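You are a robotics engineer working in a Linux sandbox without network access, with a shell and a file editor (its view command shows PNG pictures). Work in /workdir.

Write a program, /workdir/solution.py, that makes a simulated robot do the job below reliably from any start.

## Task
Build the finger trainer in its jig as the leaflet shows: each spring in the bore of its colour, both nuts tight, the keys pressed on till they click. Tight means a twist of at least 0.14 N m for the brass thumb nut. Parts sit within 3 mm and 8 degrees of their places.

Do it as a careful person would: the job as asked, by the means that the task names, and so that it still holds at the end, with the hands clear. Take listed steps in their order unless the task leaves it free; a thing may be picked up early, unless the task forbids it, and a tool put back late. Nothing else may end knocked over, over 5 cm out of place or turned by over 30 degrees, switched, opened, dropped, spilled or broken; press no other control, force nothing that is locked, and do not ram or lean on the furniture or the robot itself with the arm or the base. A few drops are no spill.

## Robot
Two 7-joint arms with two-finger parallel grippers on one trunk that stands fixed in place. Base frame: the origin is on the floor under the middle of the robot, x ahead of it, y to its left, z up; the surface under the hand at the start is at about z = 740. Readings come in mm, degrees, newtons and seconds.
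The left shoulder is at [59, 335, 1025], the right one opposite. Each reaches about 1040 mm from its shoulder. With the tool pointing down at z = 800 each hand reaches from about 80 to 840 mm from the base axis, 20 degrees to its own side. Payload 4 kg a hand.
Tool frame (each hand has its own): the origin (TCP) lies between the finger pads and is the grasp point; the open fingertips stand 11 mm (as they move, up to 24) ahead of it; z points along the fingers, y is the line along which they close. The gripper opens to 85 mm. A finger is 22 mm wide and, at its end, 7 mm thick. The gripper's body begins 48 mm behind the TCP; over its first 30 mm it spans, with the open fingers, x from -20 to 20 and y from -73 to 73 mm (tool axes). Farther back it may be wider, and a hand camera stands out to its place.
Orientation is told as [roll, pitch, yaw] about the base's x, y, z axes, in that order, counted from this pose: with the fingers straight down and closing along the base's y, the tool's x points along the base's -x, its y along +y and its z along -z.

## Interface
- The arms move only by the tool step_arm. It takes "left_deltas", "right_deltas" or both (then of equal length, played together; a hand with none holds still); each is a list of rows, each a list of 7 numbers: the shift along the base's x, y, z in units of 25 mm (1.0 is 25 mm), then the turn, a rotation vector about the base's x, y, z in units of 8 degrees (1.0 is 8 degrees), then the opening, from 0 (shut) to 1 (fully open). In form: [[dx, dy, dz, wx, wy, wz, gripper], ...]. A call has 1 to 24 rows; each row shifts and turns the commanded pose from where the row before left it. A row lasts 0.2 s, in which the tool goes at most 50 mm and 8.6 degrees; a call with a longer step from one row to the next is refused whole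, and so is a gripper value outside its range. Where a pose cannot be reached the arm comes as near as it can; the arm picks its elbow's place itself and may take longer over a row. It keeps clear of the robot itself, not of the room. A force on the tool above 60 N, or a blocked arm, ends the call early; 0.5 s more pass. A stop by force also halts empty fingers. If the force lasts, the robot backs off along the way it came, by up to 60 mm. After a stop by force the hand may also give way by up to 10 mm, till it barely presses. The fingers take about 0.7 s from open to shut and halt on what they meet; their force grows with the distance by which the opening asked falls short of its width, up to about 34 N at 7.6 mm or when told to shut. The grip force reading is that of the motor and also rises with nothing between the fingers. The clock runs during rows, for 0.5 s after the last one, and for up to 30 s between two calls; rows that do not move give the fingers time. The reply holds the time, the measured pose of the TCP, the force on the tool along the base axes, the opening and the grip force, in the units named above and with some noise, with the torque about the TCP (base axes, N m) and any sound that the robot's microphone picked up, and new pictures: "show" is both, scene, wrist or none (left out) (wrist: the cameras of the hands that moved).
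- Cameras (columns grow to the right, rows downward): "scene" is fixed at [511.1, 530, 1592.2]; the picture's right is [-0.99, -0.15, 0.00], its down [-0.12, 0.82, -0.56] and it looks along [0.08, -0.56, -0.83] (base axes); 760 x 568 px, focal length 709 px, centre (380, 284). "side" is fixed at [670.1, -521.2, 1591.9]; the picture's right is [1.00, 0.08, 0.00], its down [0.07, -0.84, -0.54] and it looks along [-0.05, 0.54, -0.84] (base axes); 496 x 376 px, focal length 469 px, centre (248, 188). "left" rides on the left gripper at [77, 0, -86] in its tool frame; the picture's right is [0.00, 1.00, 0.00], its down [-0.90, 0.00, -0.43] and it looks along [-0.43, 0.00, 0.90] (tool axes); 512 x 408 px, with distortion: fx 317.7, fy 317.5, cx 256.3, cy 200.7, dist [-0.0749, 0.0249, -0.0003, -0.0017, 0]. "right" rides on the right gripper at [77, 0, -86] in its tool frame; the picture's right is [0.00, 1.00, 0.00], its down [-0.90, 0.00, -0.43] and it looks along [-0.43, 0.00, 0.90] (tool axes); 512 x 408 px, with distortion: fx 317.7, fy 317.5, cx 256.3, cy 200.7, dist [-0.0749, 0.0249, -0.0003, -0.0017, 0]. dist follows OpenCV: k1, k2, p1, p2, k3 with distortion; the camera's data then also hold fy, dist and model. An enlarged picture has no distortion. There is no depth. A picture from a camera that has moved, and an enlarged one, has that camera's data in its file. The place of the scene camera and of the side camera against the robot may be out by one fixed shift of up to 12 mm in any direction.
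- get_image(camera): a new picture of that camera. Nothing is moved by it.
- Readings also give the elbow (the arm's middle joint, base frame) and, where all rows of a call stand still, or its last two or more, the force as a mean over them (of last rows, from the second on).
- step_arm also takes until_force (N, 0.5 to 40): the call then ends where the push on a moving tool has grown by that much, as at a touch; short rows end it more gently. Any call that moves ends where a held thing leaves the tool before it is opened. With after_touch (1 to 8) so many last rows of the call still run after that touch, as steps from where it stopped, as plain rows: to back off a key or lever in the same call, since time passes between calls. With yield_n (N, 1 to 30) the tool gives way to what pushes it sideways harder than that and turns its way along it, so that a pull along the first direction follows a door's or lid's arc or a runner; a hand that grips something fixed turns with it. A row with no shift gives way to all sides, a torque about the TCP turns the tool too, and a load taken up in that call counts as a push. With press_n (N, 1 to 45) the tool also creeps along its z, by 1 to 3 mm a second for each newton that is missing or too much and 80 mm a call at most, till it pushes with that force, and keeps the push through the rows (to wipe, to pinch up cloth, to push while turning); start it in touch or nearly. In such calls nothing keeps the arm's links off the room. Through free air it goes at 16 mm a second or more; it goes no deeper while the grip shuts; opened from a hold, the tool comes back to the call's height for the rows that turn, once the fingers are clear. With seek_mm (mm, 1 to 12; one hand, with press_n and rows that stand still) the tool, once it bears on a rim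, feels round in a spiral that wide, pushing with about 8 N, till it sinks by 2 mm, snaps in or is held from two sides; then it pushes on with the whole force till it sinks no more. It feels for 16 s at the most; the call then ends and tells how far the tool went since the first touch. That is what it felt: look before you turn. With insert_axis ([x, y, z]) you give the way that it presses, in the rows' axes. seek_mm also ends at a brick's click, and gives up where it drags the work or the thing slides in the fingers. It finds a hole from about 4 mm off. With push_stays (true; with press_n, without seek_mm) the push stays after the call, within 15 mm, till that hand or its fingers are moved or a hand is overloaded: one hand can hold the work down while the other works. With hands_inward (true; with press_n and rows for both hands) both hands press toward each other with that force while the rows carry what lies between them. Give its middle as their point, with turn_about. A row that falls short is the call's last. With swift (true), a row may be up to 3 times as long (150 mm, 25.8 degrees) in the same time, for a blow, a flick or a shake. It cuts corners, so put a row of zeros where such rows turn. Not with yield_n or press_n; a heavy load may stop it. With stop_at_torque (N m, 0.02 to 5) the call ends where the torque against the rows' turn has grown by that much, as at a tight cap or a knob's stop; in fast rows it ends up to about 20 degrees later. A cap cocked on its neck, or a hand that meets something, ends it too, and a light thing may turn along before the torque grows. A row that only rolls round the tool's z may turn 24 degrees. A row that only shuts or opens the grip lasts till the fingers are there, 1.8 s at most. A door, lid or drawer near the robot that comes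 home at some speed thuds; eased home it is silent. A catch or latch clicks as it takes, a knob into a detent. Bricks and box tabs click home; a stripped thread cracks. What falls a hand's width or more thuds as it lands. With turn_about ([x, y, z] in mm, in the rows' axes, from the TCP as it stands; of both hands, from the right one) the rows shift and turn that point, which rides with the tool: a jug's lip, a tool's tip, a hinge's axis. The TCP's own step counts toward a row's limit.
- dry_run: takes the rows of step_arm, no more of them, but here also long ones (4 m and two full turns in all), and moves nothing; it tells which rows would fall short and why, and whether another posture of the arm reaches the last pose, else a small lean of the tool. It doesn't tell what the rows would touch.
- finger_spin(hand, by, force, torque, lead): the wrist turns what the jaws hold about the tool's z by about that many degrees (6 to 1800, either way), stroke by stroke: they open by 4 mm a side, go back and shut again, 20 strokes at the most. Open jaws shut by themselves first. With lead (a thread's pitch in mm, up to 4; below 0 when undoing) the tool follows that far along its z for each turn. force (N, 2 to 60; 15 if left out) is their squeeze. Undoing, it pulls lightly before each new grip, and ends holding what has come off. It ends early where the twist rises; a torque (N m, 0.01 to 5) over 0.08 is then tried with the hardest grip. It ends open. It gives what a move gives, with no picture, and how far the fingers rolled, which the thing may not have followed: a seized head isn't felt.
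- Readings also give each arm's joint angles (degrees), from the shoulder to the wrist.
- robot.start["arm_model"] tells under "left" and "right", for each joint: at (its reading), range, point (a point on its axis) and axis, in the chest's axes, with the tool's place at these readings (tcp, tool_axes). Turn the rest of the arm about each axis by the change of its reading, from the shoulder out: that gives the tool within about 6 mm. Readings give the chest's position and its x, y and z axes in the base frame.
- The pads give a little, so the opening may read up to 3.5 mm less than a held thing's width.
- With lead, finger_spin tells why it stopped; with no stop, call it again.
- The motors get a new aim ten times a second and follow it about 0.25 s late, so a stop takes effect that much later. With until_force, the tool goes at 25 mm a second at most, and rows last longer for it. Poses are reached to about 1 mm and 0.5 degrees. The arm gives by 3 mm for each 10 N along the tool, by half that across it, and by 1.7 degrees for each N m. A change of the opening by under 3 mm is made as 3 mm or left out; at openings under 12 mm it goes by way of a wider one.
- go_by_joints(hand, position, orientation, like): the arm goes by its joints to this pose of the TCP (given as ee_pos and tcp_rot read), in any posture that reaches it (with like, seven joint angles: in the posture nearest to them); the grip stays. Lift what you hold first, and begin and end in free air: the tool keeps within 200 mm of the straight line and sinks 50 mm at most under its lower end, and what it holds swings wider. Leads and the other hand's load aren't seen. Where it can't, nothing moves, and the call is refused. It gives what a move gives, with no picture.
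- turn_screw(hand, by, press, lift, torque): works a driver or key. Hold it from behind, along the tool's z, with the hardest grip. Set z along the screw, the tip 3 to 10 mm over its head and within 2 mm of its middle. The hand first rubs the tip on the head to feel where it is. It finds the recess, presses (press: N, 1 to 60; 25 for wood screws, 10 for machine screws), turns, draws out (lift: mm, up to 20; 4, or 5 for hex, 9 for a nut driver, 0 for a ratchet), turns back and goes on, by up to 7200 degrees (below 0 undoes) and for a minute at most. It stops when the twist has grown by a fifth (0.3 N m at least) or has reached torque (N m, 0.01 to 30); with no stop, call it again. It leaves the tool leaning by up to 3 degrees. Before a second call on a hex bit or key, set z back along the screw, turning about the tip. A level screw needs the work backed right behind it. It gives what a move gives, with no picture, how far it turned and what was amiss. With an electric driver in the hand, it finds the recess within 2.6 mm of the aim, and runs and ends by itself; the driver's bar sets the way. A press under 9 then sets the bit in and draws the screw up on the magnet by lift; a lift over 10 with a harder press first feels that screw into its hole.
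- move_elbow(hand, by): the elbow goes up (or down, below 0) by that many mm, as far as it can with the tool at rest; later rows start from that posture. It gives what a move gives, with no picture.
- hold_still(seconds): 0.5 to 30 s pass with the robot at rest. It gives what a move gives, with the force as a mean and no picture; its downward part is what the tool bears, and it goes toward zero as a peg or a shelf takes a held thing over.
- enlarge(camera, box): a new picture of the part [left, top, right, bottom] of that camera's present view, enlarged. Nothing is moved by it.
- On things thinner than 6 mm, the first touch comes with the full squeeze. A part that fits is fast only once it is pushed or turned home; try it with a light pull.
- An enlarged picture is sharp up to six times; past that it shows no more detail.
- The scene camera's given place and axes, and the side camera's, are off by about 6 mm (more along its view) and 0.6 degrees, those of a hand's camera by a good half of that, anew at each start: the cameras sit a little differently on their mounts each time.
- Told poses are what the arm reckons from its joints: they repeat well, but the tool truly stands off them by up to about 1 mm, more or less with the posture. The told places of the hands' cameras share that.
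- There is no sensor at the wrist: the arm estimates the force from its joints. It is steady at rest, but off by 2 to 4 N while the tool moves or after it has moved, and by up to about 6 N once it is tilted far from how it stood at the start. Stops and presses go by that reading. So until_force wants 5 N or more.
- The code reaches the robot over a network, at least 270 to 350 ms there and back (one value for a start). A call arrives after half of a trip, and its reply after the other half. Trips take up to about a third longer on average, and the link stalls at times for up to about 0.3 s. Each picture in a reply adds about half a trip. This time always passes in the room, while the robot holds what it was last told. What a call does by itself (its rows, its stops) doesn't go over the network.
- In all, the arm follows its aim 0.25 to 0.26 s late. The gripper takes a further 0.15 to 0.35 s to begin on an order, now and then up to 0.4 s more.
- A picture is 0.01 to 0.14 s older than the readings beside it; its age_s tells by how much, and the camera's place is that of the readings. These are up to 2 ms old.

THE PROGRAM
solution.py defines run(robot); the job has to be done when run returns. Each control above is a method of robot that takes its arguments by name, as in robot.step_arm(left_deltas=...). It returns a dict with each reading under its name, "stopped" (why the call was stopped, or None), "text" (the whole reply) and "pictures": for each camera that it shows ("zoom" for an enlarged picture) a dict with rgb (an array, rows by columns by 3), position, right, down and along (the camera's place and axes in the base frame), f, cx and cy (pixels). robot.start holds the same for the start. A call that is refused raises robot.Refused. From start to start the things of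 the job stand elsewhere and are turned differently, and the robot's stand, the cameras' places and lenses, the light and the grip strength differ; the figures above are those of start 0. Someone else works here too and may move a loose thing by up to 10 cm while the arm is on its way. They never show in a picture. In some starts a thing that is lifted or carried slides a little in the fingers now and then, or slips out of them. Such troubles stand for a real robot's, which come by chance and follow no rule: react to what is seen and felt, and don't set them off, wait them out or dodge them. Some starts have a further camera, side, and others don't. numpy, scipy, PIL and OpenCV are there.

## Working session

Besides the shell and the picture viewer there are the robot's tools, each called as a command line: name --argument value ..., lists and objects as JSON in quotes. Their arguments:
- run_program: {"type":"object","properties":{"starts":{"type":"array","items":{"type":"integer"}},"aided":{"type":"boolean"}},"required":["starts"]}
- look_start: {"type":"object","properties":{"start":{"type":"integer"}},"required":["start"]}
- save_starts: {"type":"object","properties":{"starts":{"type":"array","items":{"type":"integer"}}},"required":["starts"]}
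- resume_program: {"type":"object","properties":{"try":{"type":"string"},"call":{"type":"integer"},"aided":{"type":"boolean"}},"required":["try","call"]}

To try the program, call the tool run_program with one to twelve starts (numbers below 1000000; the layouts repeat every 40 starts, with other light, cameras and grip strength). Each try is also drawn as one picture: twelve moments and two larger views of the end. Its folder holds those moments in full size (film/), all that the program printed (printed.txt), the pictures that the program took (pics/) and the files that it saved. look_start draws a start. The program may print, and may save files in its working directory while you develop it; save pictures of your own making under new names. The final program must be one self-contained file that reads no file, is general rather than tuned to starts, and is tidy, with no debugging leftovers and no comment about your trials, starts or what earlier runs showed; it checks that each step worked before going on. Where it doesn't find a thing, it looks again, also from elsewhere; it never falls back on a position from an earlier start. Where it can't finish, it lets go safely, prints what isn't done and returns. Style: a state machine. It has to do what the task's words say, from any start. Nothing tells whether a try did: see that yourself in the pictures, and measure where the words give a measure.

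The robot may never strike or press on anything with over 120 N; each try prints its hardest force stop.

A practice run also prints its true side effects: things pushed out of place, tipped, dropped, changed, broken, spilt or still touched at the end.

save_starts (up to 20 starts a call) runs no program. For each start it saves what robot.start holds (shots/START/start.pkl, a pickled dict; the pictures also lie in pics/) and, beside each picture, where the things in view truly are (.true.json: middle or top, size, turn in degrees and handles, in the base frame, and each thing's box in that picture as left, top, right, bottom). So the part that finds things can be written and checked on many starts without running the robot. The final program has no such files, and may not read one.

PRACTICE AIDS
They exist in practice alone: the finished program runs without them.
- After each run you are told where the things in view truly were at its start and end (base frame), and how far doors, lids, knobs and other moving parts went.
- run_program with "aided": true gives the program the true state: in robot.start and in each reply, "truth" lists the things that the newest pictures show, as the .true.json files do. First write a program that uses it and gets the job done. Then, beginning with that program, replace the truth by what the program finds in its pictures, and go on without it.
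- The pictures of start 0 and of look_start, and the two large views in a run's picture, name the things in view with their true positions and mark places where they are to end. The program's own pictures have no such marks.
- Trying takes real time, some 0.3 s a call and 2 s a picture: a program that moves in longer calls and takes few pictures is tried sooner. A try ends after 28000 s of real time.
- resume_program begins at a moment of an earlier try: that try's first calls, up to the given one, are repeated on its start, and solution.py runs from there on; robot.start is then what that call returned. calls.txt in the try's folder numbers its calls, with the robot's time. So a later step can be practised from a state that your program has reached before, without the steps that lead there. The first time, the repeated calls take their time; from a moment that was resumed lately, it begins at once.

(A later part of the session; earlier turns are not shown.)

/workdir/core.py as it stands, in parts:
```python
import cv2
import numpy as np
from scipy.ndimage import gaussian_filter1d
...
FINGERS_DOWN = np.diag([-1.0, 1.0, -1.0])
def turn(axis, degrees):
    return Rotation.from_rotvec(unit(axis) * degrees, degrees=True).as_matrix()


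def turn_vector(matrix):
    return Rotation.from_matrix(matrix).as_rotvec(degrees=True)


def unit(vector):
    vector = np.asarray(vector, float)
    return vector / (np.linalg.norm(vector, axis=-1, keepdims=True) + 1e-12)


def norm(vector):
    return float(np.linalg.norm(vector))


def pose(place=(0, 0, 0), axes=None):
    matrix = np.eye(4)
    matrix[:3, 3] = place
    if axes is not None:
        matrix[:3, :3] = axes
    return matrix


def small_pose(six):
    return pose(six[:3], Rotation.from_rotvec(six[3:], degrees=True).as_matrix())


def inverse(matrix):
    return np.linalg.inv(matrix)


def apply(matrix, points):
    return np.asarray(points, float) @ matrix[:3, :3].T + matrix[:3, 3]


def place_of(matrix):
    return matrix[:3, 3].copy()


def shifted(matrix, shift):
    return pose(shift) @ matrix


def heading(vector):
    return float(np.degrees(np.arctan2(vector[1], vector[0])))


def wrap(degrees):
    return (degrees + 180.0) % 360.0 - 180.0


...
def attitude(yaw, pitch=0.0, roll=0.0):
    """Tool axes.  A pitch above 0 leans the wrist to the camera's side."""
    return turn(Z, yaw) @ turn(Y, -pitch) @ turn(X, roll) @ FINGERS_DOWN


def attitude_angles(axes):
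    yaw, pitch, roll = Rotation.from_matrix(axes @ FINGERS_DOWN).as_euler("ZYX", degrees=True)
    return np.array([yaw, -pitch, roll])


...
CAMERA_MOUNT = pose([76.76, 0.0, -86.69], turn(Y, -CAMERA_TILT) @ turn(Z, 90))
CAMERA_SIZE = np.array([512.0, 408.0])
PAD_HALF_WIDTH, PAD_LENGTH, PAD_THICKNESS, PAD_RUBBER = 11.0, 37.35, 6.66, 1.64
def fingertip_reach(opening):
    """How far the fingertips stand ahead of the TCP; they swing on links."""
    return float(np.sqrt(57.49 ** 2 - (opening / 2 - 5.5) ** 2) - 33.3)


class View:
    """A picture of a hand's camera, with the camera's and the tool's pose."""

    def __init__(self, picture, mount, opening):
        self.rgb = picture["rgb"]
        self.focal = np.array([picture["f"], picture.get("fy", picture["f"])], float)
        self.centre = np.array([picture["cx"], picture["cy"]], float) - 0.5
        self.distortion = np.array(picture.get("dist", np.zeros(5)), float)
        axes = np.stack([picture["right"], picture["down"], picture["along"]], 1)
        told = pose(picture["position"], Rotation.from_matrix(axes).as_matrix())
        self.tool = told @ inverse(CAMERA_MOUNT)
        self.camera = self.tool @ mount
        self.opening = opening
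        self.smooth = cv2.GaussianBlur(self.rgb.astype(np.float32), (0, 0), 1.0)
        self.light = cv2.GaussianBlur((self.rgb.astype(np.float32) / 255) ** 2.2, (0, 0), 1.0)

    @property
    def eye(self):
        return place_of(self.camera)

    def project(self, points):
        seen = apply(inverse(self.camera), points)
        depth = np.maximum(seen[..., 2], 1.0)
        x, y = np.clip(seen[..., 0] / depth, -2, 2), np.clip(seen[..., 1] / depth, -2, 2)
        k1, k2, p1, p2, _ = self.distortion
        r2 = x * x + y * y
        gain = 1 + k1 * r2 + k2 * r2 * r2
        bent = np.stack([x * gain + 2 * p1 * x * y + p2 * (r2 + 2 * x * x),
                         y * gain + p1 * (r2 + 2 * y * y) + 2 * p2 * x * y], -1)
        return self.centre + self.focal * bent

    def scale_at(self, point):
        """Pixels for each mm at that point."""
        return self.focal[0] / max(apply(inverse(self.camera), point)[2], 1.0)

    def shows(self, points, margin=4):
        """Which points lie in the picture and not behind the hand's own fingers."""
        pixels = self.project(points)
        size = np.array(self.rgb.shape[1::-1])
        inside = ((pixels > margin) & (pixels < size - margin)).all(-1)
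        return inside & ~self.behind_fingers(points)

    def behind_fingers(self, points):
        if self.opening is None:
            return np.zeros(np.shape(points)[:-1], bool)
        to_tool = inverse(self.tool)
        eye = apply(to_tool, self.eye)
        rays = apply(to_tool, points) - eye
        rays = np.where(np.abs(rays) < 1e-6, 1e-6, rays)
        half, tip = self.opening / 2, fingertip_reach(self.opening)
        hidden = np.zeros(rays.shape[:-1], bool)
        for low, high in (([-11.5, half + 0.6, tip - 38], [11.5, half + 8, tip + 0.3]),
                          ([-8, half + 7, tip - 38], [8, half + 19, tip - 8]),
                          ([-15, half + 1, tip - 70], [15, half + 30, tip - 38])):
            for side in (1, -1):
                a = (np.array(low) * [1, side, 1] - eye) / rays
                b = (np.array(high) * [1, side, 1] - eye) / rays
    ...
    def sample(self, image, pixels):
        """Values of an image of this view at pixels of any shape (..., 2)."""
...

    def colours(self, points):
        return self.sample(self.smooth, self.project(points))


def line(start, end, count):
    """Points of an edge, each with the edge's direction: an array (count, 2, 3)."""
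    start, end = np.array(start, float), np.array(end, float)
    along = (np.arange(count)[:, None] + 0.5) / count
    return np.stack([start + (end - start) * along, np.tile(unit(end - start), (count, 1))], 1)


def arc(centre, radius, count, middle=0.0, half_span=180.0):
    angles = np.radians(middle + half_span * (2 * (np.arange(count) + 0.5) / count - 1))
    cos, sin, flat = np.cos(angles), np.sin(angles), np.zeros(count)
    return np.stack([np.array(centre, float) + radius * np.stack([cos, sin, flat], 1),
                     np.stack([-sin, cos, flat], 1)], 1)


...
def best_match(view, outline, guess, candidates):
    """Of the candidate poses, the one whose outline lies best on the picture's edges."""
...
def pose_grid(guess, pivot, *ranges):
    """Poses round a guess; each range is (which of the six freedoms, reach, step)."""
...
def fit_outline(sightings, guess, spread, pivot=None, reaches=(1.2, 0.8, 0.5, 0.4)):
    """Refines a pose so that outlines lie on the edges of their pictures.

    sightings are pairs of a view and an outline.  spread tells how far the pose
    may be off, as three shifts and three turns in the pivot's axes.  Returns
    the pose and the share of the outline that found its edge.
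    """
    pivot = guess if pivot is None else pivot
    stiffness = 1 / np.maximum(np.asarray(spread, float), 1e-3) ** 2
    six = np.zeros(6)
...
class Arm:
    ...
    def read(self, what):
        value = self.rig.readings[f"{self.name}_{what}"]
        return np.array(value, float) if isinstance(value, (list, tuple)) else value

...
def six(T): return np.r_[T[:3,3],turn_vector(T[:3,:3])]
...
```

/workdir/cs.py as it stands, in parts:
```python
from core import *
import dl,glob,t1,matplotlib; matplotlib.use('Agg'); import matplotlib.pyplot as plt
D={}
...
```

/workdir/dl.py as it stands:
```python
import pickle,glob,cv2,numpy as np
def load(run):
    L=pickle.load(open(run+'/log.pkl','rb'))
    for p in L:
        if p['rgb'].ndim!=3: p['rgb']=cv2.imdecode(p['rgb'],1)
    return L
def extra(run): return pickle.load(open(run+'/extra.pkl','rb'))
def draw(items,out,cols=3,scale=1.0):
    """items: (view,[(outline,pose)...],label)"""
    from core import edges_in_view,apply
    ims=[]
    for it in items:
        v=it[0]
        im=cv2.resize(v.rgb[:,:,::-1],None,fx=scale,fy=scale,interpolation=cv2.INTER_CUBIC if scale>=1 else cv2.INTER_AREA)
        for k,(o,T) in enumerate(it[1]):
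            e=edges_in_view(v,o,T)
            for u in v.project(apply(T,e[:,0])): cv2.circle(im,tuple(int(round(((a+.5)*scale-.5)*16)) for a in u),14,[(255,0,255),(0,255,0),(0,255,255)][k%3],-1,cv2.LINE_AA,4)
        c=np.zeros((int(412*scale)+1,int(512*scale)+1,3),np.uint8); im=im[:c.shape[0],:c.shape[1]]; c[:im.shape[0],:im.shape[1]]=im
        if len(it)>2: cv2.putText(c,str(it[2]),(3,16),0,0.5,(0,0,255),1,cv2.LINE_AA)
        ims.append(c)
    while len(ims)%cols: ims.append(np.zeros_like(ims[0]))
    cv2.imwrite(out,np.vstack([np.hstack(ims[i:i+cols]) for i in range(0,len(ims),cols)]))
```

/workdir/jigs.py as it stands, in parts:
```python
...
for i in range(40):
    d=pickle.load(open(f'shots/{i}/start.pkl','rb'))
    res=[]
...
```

View /workdir/view/a.png

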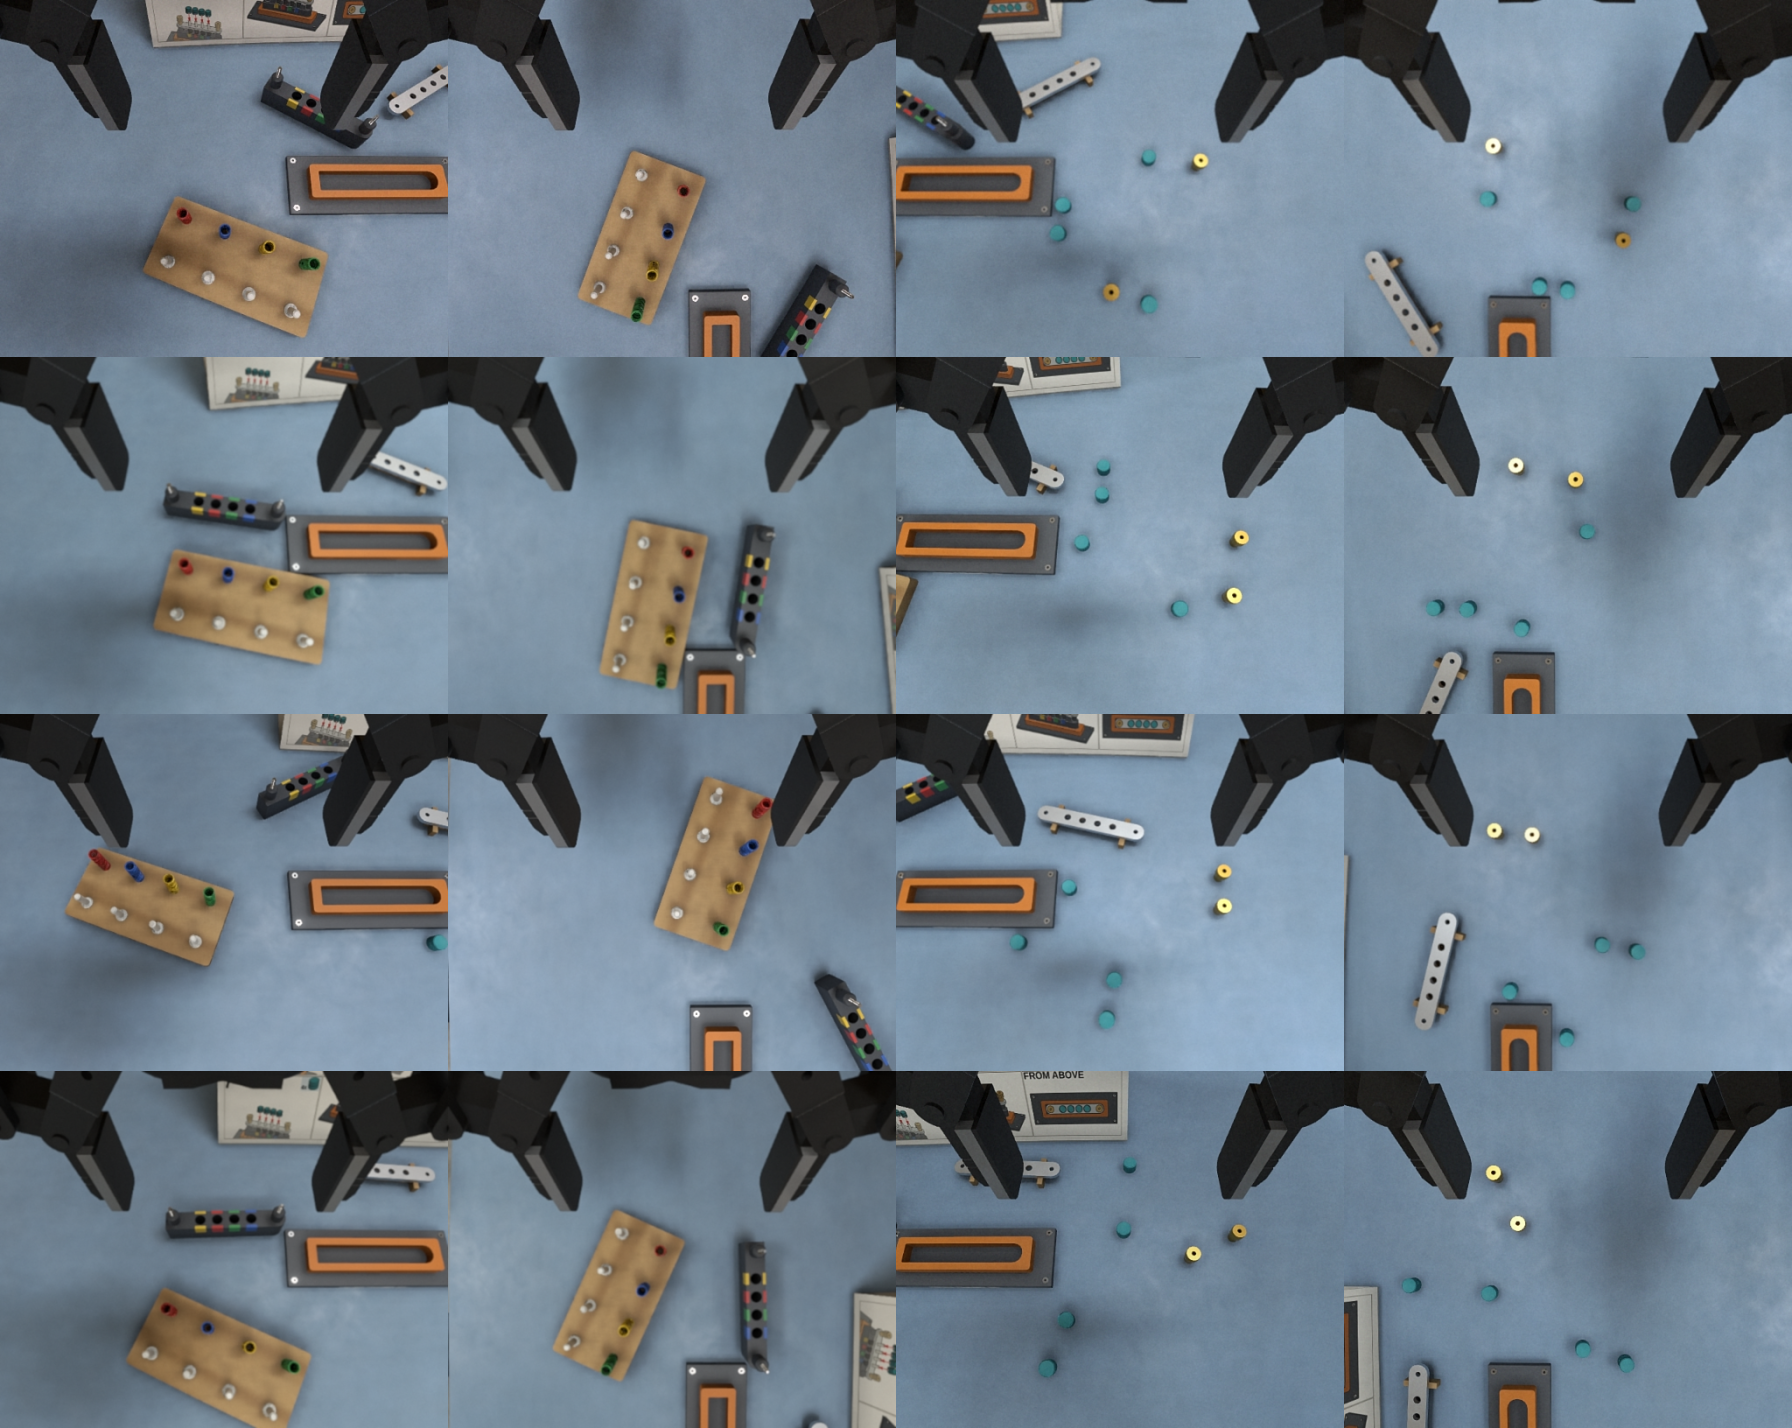

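```bash
cd /workdir && python3 - <<'E'
s=open('cs.py').read()
s=s.replace(",matplotlib; matplotlib.use('Agg'); import matplotlib.pyplot as plt","")
s=s[:s.index("f,a=plt")]+'''
col={'key':(200,200,0),'nut':(0,128,128),'red spring':(0,0,255),'blue spring':(255,0,0),'yellow spring':(0,220,255),'green spring':(0,160,0),'plunger':(255,100,255),'wood':(120,160,200),'plate':(128,128,128),'frame':(0,0,0),'orange':(0,120,255),'base':(128,0,128),'mat':(255,200,130)}
im=np.full((700,1400,3),255,np.uint8)
def P(k,x,y): return (int(k*700+300+x*(200 if k==0 else 150)),int((200 if k==0 else 250)-y*(220 if k==0 else 200)))
for k in(0,1):
    for g in np.arange(-2,2.6,.5):
        if k*700<P(k,g,0)[0]<k*700+700: cv2.line(im,P(k,g,-3),P(k,g,3),(225,)*3); cv2.putText(im,str(g),(P(k,g,0)[0],690),0,.4,0)
        y=P(k,0,g)[1]; cv2.line(im,(k*700,y),(k*700+690,y),(225,)*3); cv2.putText(im,str(g),(k*700,y),0,.4,0)
for j,(n,V) in enumerate(D.items()):
    V=np.concatenate(V); cv2.putText(im,n,(40,400+j*18),0,.5,col[n],2)
    for a in V:
        cv2.circle(im,P(0,a[0]-a[1],a[2]-a[1]),1,col[n],-1); cv2.circle(im,P(1,a[0]-a[2],a[1]),1,col[n],-1)
cv2.imwrite('view/a.png',im)
'''
open('cs.py','w').write(s)
E
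python3 cs.py
```

```text
start1 l [119. 138. 154.] | start1 l [116. 135. 149.] | start1 r [108. 130. 148.] | start1 r [128. 155. 177.] | 
start2 l [115. 127. 139.] | start2 l [123. 137. 153.] | start2 r [132. 150. 167.] | start2 r [138. 160. 180.] | 
start22 l [120. 138. 148.] | start22 l [123. 143. 157.] | start22 r [133. 156. 174.] | start22 r [130. 152. 171.] | 
start26 l [113. 128. 145.] | start26 l [129. 143. 160.] | start26 r [134. 157. 178.] | start26 r [123. 145. 165.] | 
start3 l [ 90.  99. 108.] | start3 l [ 91. 100. 108.] | start3 r [116. 129. 137.] | start3 r [125. 140. 149.] | 
start30 l [142. 154. 159.] | start30 l [153. 167. 175.] | start30 r [138. 154. 168.] | start30 r [158. 177. 192.] | 
start33 l [110. 124. 132.] | start33 l [113. 128. 141.] | start33 r [108. 128. 147.] | start33 r [115. 137. 156.] | 
start4 l [115. 132. 145.] | start4 l [128. 147. 163.] | start4 r [106. 125. 140.] | start4 r [114. 133. 149.] | 
```

View /workdir/view/a.png

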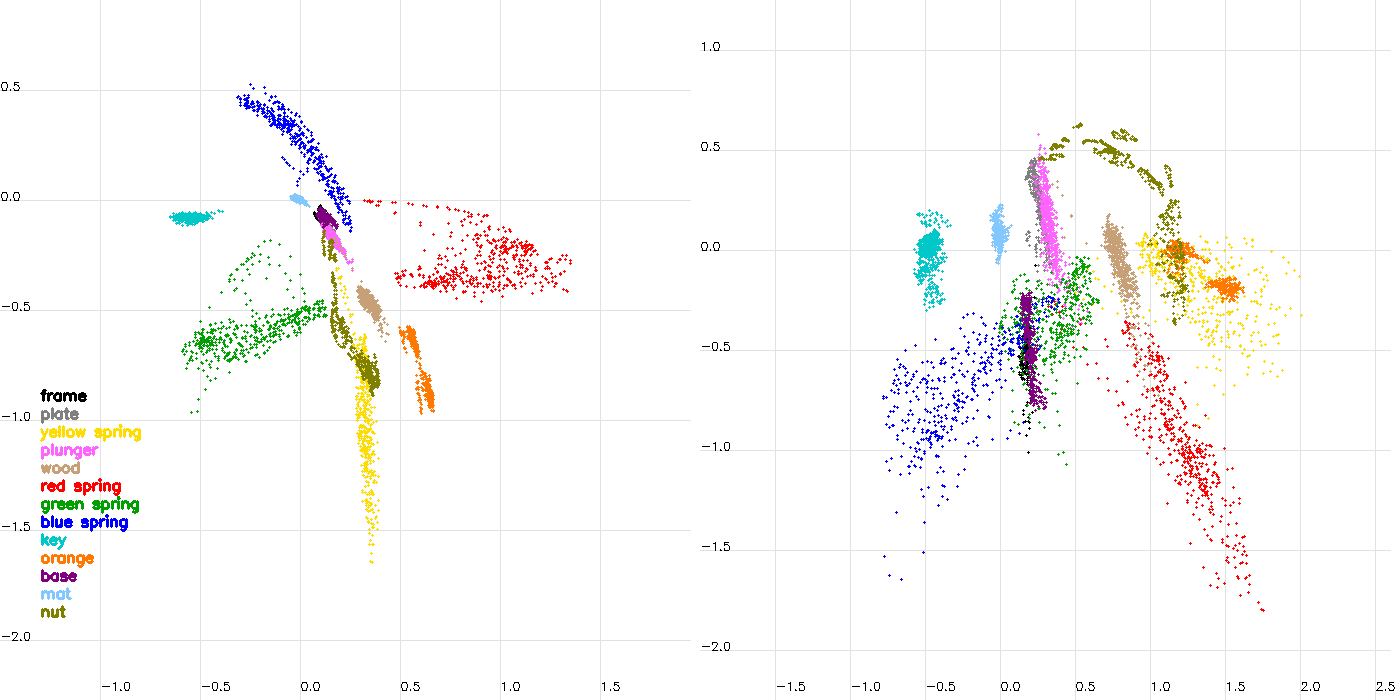

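```bash
cd /workdir && ls runs/008_start0/film runs/008_start0/pics | head -30; python3 - <<'E'
from core import *
import pickle,glob
items=[]
import dl
for i in range(40):
    st=pickle.load(open(f'shots/{i}/start.pkl','rb'))
    for c in('scene','side'):
        p=st['pictures'].get(c)
        if p is None: continue
        v=View(p,CAMERA_MOUNT,None)
        for h in('left','right'):
            T=View(st['pictures'][h],CAMERA_MOUNT,None).tool
            u=v.project(apply(T,[[40,0,-86]]))[0]; d=unit(place_of(T)-v.eye)
            if 70<u[0]<p['rgb'].shape[1]-70 and 60<u[1]<p['rgb'].shape[0]-70: items.append((abs(d@T[:3,1]),abs(d@T[:3,0]),v.scale_at(place_of(T)),i,c,h,v,T,u))
sel=sorted(items,key=lambda t:-t[0]*t[2]**.5)[:3]+sorted(items,key=lambda t:-t[1]*t[2]**.5)[:3]
ims=[]
for a,b,s,i,c,h,v,T,u in sel:
    k=3.2/s; M=np.array([[k,0,250-k*u[0]],[0,k,250-k*u[1]]]); im=cv2.warpAffine(v.rgb[:,:,::-1],M,(500,600),flags=cv2.INTER_CUBIC); im=(255*(im/255.)**.6).astype(np.uint8)
    def seg(p,q,col):
        P=v.project(apply(T,[p,q]))*k+M[:,2]; cv2.line(im,tuple(P[0].astype(int)),tuple(P[1].astype(int)),col,1)
    Cm=CAMERA_MOUNT; C=[apply(Cm,[x*25,y*20,z]) for x in(-1,1) for y in(-1,1) for z in(-30,0)]
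    for m in range(8):
        for n in(1,2,4):
            if not m&n: seg(C[m],C[m|n],(0,255,0))
    seg([0,0,0],[0,0,-150],(0,0,255)); seg([0,42,11],[0,-42,11],(0,0,255))
    cv2.putText(im,f'{i} {c} {h} {a:.2f} {b:.2f}',(3,16),0,.5,(0,255,255)); ims.append(im)
cv2.imwrite('view/a.png',np.vstack([np.hstack(ims[:3]),np.hstack(ims[3:])]))
E
```

```text
runs/008_start0/film:
00_0s.png
01_11s.png
02_25s.png
03_36s.png
04_47s.png
05_63s.png
06_83s.png
07_95s.png
08_109s.png
09_123s.png
10_139s.png
11_149s.png

runs/008_start0/pics:
000_left.json
000_left.png
000_right.json
000_right.png
000_scene.json
000_scene.png
000_side.json
000_side.png
003_zoom.json
003_zoom.png
004_zoom.json
004_zoom.png
007_zoom.json
007_zoom.png
010_zoom.json
```

View /workdir/view/a.png

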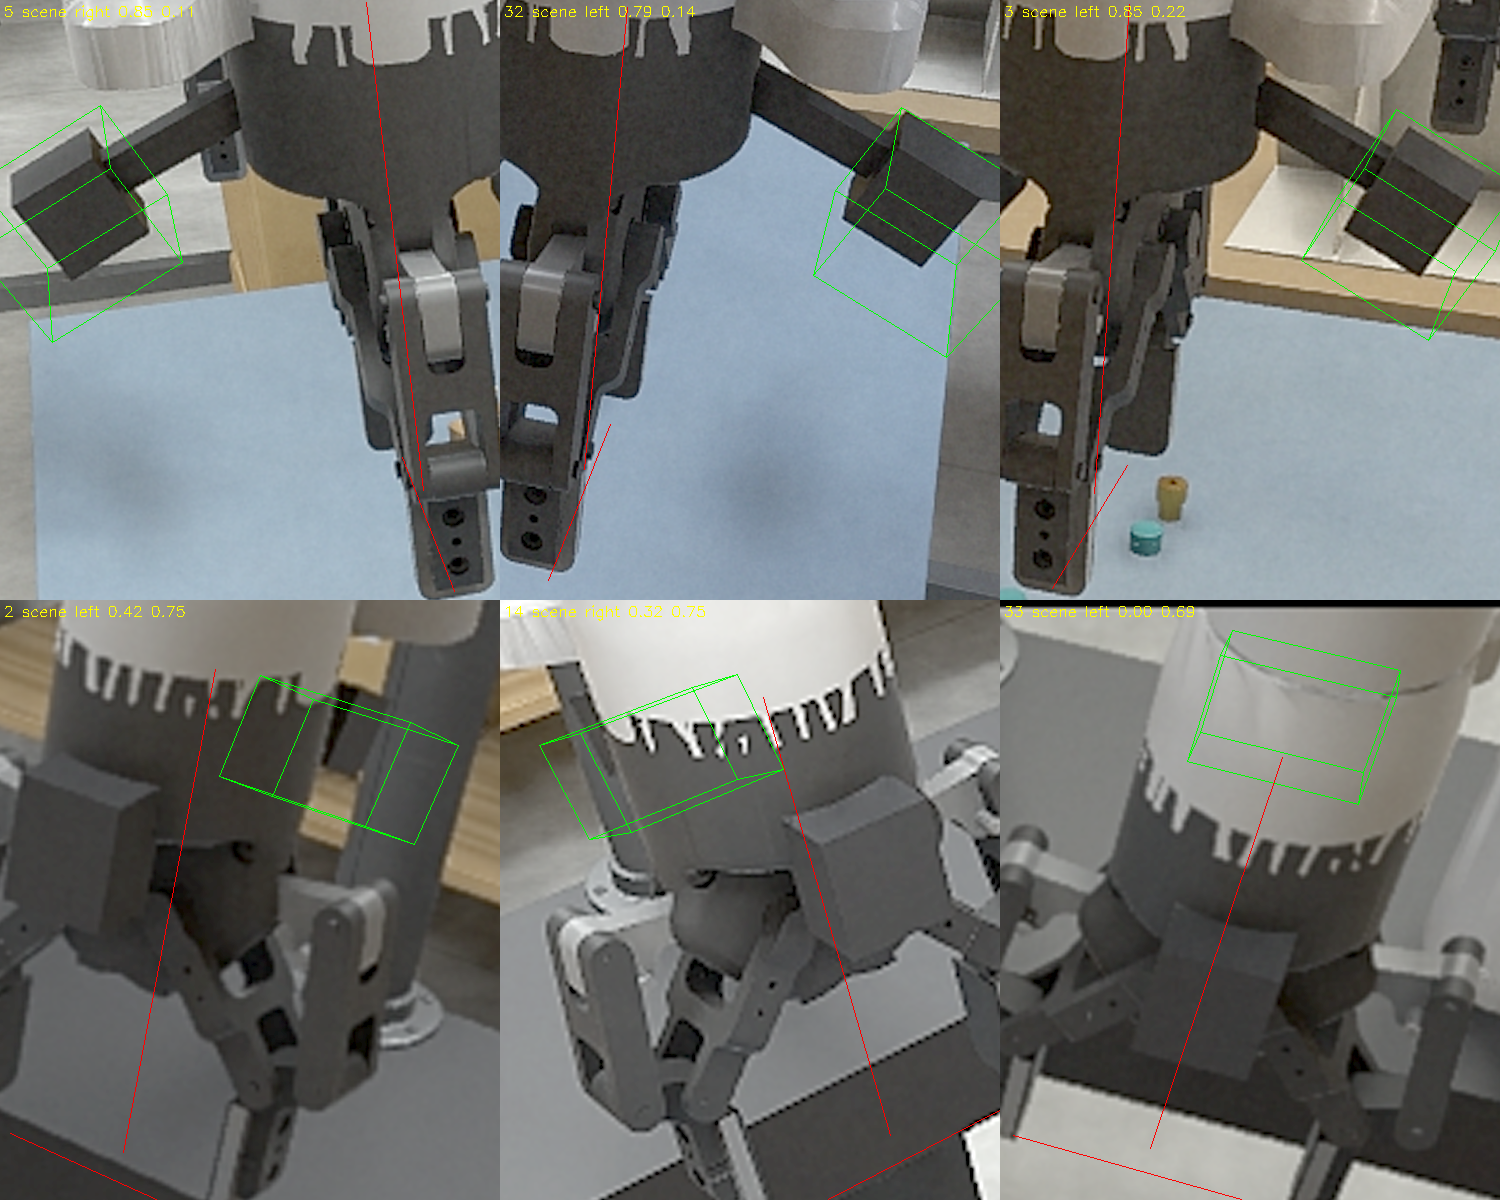

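```bash
cd /workdir && mkdir -p old && cp -r src old/src1 && cp exp_lib.py core.py old/ && python3 - <<'E'
import re
s=open('src/a_geometry.py').read()
s=s.replace('''import cv2
''','''from dataclasses import dataclass
from enum import Enum
from itertools import product

import cv2
''')
s=s.replace('''    """Tool axes.  A pitch above 0 leans the wrist to the camera's side."""
    return turn(Z, yaw) @ turn(Y, -pitch) @ turn(X, roll) @ FINGERS_DOWN
''','''    """Tool axes.  The pitch, about the closing line, leans the wrist to the camera's side."""
    return turn(Z, yaw) @ turn(X, roll) @ turn(Y, -pitch) @ FINGERS_DOWN
''')
s=s.replace('''    yaw, pitch, roll = Rotation.from_matrix(axes @ FINGERS_DOWN).as_euler("ZYX", degrees=True)
    return np.array([yaw, -pitch, roll])
''','''    yaw, roll, pitch = Rotation.from_matrix(axes @ FINGERS_DOWN).as_euler("ZXY", degrees=True)
    return np.array([yaw, -pitch, roll])


def corners(where, half_length, half_width, height, foot=0.0):
    return apply(where, list(product((-half_length, half_length), (-half_width, half_width), (foot, height))))


def box_distance(points, where, half_length, half_width, height):
    """How far each point lies outside a box that stands on the table; below 0 inside."""
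    local = apply(inverse(where), points)
    beyond = np.stack([abs(local[..., 0]) - half_length, abs(local[..., 1]) - half_width,
                       local[..., 2] - height], -1)
    return np.linalg.norm(np.maximum(beyond, 0), axis=-1) + np.minimum(beyond.max(-1), 0)
''')
s=s.replace('''def small_pose(six):
    return pose(six[:3], Rotation.from_rotvec(six[3:], degrees=True).as_matrix())
''','''def small_pose(six):
    return pose(six[:3], Rotation.from_rotvec(six[3:], degrees=True).as_matrix())


def step_between(start, end):
    """The shift and the turn vector, in the base's axes, from one pose to another."""
    return np.r_[end[:3, 3] - start[:3, 3], turn_vector(end[:3, :3] @ start[:3, :3].T)]


def stepped(start, step):
    return pose(start[:3, 3] + step[:3], small_pose(step)[:3, :3] @ start[:3, :3])
''')
open('src/a_geometry.py','w').write(s)

s=open('src/b_vision.py').read()
s=s.replace('''class View:
    """A picture of a hand's camera, with the camera's and the tool's pose."""

    def __init__(self, picture, mount, opening):
        self.rgb = picture["rgb"]
''','''# Colours are told against the table's mat, which cancels light and colour cast.
# The arguments are logarithms: red over green, blue over green, and brightness.
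COLOURS = {
    "mat": lambda r, b, light: (abs(r - b) < 0.11) & (abs(b) < 0.12),
    "orange": lambda r, b, light: (r > 0.47) & (b < -0.52) & (light > -0.7),
    "wood": lambda r, b, light: (r > 0.27) & (r < 0.5) & (b < -0.33) & (b > -0.2 - 1.2 * r),
    "black": lambda r, b, light: ~COLOURS["mat"](r, b, light) & (light < -0.3),
    "white": lambda r, b, light: (r - b > 0.12) & (r - b < 0.54) & (r > 0) & (light > -0.2),
    "brass": lambda r, b, light: COLOURS["yellow"](r, b, light) | ((r - b > 0.2) & (light > 0.35)),
    "teal": lambda r, b, light: (r < -0.27) & (abs(b + 0.07) < 0.2),
    "yellow": lambda r, b, light: (r > 0.1) & (r < 0.48) & (b < -0.24 - 1.2 * r),
    "red": lambda r, b, light: (r > 0.55) & (b > -0.1 - 0.5 * r),
    "green": lambda r, b, light: (r < 0.05) & (b < -0.3),
    "blue": lambda r, b, light: b > 0.14,
}


class View:
    """A picture of a hand's camera, with the camera's and the tool's pose."""

    def __init__(self, picture, mount, opening, mat=None):
        self.rgb, self.mat = picture["rgb"], mat
''')
s=s.replace('''    def scale_at(self, point):''','''    def point_at(self, pixels, height):
        """Where the rays of these pixels meet the level plane at that height."""
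        bent = (np.asarray(pixels, float) - self.centre) / self.focal
        straight = bent
        for _ in range(4):
            r2 = (straight ** 2).sum(-1, keepdims=True)
            straight = bent / (1 + self.distortion[0] * r2 + self.distortion[1] * r2 * r2)
        rays = np.concatenate([straight, np.ones_like(straight[..., :1])], -1) @ self.camera[:3, :3].T
        return self.eye + rays * (height - self.eye[2]) / np.minimum(rays[..., 2:], -0.05)

    def scale_at(self, point):''')
s=s.replace('''    def colours(self, points):
        return self.sample(self.smooth, self.project(points))
''','''    @property
    def free_rows(self):
        """How many of the picture's rows, from its top, are clear of the fingers."""
        corner = apply(self.tool, [PAD_HALF_WIDTH, 0, fingertip_reach(self.opening)])
        return int(np.clip(self.project(corner)[1] - 5, 1, len(self.rgb)))

    def mat_colour(self):
        tones = np.log(self.smooth[:self.free_rows:2, ::2].reshape(-1, 3) + 4)
        blueness = tones[:, 2] - tones[:, 0]
        return np.median(tones[abs(blueness - np.percentile(blueness, 70)) < 0.1], 0)

    def is_colour(self, name, values):
        red, green, blue = np.moveaxis(np.log(values + 4) - self.mat, -1, 0)
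        return COLOURS[name](red - green, blue - green, green)

    def mask(self, name):
        return self.is_colour(name, self.smooth)

    def share(self, name, points):
        """The share of the points in view that have this colour."""
        points = points[self.shows(points, 1)]
        if len(points) == 0:
            return 0.0
        return float(self.is_colour(name, self.sample(self.smooth, self.project(points))).mean())

    def covered_by(self, points, margin=0.0):
        """A mask of the pixels that the points' hull takes up, widened by a margin in mm."""
        hull = cv2.convexHull(np.round(self.project(points)).astype(np.int32))
        mask = np.zeros(self.rgb.shape[:2], np.uint8)
        cv2.fillConvexPoly(mask, hull, 1)
        cv2.polylines(mask, [hull], True, 1, 1 + int(2 * margin * self.scale_at(points.mean(0))))
        return mask > 0
''')
open('src/b_vision.py','w').write(s)
E
cat > src/c_arm.py <<'E'


# ----------------------------------------------------------------------------
# An arm with its gripper and its camera
# ----------------------------------------------------------------------------

FULL_OPENING = 85.0
WRIST_TO_TCP = 309.5
EASY_REACH, FULL_REACH = 714.0, 726.0
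WORK_PITCH = -18.0
STILL = np.zeros(6)


def finger_outline(opening):
    """The edges of both pads as their camera sees them, in the tool's axes."""
    half, tip, x = opening / 2, fingertip_reach(opening), PAD_HALF_WIDTH
    root, corner = tip - PAD_LENGTH, tip - 3.5
    edges = []
    for side in (1, -1):
        face, rubber, back = (side * (half + depth) for depth in (0.05, PAD_RUBBER, PAD_THICKNESS))
        edges += [line((x, back, tip - 5), (x, back, root + 2), 14),
                  line((x, rubber, tip - 5), (x, rubber, root + 2), 10),
                  line((-x, face, tip - 6), (-x, face, root + 2), 14),
                  line((-5, face, tip), (5, face, tip), 6),
                  line((x, rubber, corner), (x, back - side, corner), 7),
                  line((x, rubber + side, root), (x, back - side, root), 5)]
    return lambda eye: edges


def hand_points(opening):
    """Points on the skin of the fingers, the gripper's body and the camera, in the tool's axes."""
    half, tip = opening / 2, fingertip_reach(opening)
    points = []
    for back in (0, 5, 12, 20, 30, 40, 50, 60, 72, 84, 96):
        outer = min(half + 7 + 0.46 * max(back - 4, 0), 73)
        thick = PAD_HALF_WIDTH if back < 40 else 20
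        points += [(x * thick, side * y, tip - back) for x in (-1, -0.5, 0, 0.5, 1) for side in (1, -1)
                   for y in (half, (half + outer) / 2, outer)]
    points += [point for z in (-92, -120, -150) for point in arc((0, 0, z), 43, 16)[:, 0]]
    return np.concatenate([points, corners(CAMERA_MOUNT, 15, 15, 0, -30)])


class Arm:
    def __init__(self, rig, name):
        self.rig, self.name = rig, name
        self.side = 1 if name == "left" else -1
        self.mount, self.mat = CAMERA_MOUNT, None
        self.lens = rig.robot.start["pictures"][name]
        self.asked_opening = min(FULL_OPENING, self.read("grip_width"))
        self.offset = place_of(View(self.lens, self.mount, None).tool) - self.read("ee_pos")
        model = rig.robot.start["arm_model"][name]
        self.shoulder = np.array(model["point"][1]) + rig.robot.start["chest position"]
        self.aim, self.free_moves = self.tool, 0

    # Readings

    def read(self, what):
        value = self.rig.readings[f"{self.name}_{what}"]
        return np.array(value, float) if isinstance(value, (list, tuple)) else value

    @property
    def tool(self):
        axes = Rotation.from_euler("xyz", self.read("tcp_rot"), degrees=True).as_matrix()
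        return pose(self.read("ee_pos") + self.offset, axes @ FINGERS_DOWN)

    @property
    def opening(self):
        return self.read("grip_width")

    # Reach

    def to_wrist(self, tool):
        return apply(tool, [0, 0, -WRIST_TO_TCP]) - self.shoulder

    def stretch(self, tool):
        return norm(self.to_wrist(tool))

    def twist(self, tool):
        """About how far the last joint stands from its middle at that pose."""
        return wrap(attitude_angles(tool[:3, :3])[0] - heading(self.to_wrist(tool)) - 180)

    def reaches(self, tool):
        return self.stretch(tool) < FULL_REACH and abs(self.twist(tool)) < 152

    def drawn_in(self, tool, reach=EASY_REACH):
        """The pose, shifted level toward the shoulder as far as the reach demands."""
        wrist = self.to_wrist(tool)
        excess = norm(wrist[:2]) - np.sqrt(max(reach ** 2 - wrist[2] ** 2, 0))
        return shifted(tool, -unit(wrist * [1, 1, 0]) * max(excess, 0))

    # Motion

    def play(self, steps, **options):
        """Plays steps (a shift and a turn vector each); tells why it was stopped, or None."""
        for first in range(0, len(steps), 24):
            batch = steps[first:first + 24]
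            rows = [[*map(float, step / [25, 25, 25, 8, 8, 8]), self.asked_opening / FULL_OPENING] for step in batch]
            stopped = self.rig.call("step_arm", **{f"{self.name}_deltas": rows}, **options)
            for step in batch:
                self.aim = stepped(self.aim, step)
            self.follow_aim(afresh=bool(stopped) or "press_n" in options)
            if stopped:
                return stopped
        return None

    def follow_aim(self, afresh):
        """Keeps track of the commanded pose, round which the readings scatter."""
        gap = step_between(self.aim, self.tool)
        self.free_moves = 0 if afresh or abs(gap).max() > 2 else self.free_moves + 1
        self.aim = stepped(self.aim, gap / min(self.free_moves + 1, 5))

    def steps_to(self, poses, speed):
        steps, here, start = [], self.aim, attitude_angles(self.aim[:3, :3])
        wound = self.side * (160 - self.read("joint angles")[6])
        start[0] = wound + wrap(start[0] - wound)
        for goal in poses:
            end = attitude_angles(goal[:3, :3])
            end[0] = heading(self.to_wrist(goal)) + self.side * 180 + self.twist(goal)
            origin, way = place_of(here), place_of(goal) - place_of(here)
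            count = int(np.ceil(max(norm(way) / (speed * 0.2), np.abs(end - start).sum() / 8.0, 1)))
            for share in np.arange(1, count + 1) / count:
                then = pose(origin + share * way, attitude(*(start + share * (end - start))))
                then = self.drawn_in(then, FULL_REACH + 2)
                steps.append(step_between(here, then))
                here = then
            start = end
        return steps

    def go(self, *poses, speed=170.0, rest=0, **options):
        """Goes in straight lines through the poses, at a speed in mm a second."""
        return self.play(self.steps_to(poses, speed) + [STILL] * rest, **options)

    def shift(self, by, speed=60.0, rest=0, **options):
        count = int(np.ceil(max(norm(by) / (speed * 0.2), 1)))
        return self.play([np.r_[by, 0, 0, 0] / count] * count + [STILL] * rest, **options)

    def travel(self, goal, height):
        """Goes up to a height, across, and down to the goal."""
        over = [self.drawn_in(shifted(end, Z * (height - end[2, 3])))
                for end in (self.aim, goal) if end[2, 3] < height - 1]
        return self.go(*over, goal, rest=1)

    def grip(self, opening):
        self.asked_opening = float(np.clip(opening, 0, FULL_OPENING))
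        return self.play([STILL])

    # Camera

    def over(self, eye, axes=None):
        """The tool's pose that brings the camera to a place, or as near as the arm reaches."""
        axes = attitude(90 * self.side, WORK_PITCH) if axes is None else axes
        return self.drawn_in(pose(eye - axes @ place_of(self.mount), axes))

    def view(self, picture):
        return View(picture, self.mount, self.opening, self.mat)

    def look(self):
        """A whole picture; it has to show mostly the mat, which sets the colours."""
        view = self.view(self.rig.robot.get_image(camera=self.name)["pictures"][self.name])
        view.mat = self.mat = view.mat_colour()
        return view

    def look_at(self, points, margin=0.0):
        """An enlarged picture that holds the points, with a margin in mm."""
        seen = apply(inverse(self.tool @ self.mount), np.reshape(points, (-1, 3)))
        depth = np.maximum(seen[:, 2:], 20.0)
        pixels = self.lens["f"] * seen[:, :2] / depth + [self.lens["cx"], self.lens["cy"]]
        rim = self.lens["f"] * margin / depth
        low, high = (pixels - rim).min(0), (pixels + rim).max(0)
        half = np.clip(((high - low) / CAMERA_SIZE).max(), 1 / 6, 0.98) * CAMERA_SIZE / 2
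        middle = np.clip((low + high) / 2, half, CAMERA_SIZE - half)
        box = [int(round(edge)) for edge in np.r_[middle - half, middle + half]]
        return self.view(self.rig.robot.enlarge(camera=self.name, box=box)["pictures"]["zoom"])

    def calibrate(self):
        """Finds how the camera sits on its mount from the fingers; tells if that worked."""
        views = []
        for opening, sides in ((FULL_OPENING, [(1,), (-1,)]), (22.0, [(1, -1)])):
            self.grip(opening)
            tip = fingertip_reach(opening)
            for shown in sides:
                pads = list(product((-PAD_HALF_WIDTH, PAD_HALF_WIDTH), np.multiply(shown, opening / 2 + 4),
                                    (tip, tip - 34)))
                views.append(self.look_at(apply(self.tool, pads), 9))
        sightings = [(view, finger_outline(view.opening)) for view in views]
        for view in views:
            view.camera, view.tool, view.opening = CAMERA_MOUNT, np.eye(4), None
        grid = pose_grid(np.eye(4), CAMERA_MOUNT, (0, 10, 0.5), (1, 10, 0.5), (2, 10, 2.5))
        fingers, quality = fit_outline(sightings, best_match(*sightings[-1], np.eye(4), grid),
                                       [5, 5, 5, 0.5, 0.5, 0.5], CAMERA_MOUNT, (1.5, 1.2, 0.8, 0.5, 0.4, 0.3))
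        self.mount = inverse(fingers) @ CAMERA_MOUNT
        return quality > 0.75


class Rig:
    """The robot with its newest readings."""

    def __init__(self, robot):
        self.robot = robot
        self.readings = robot.start
        self.sounds = ""
        self.arms = self.left, self.right = Arm(self, "left"), Arm(self, "right")

    def call(self, control, **arguments):
        self.readings = getattr(self.robot, control)(**arguments)
        self.sounds += "".join(row for row in self.readings["text"].splitlines() if row.startswith("heard"))
        return self.readings["stopped"]
E
```

```text
(no output)
```

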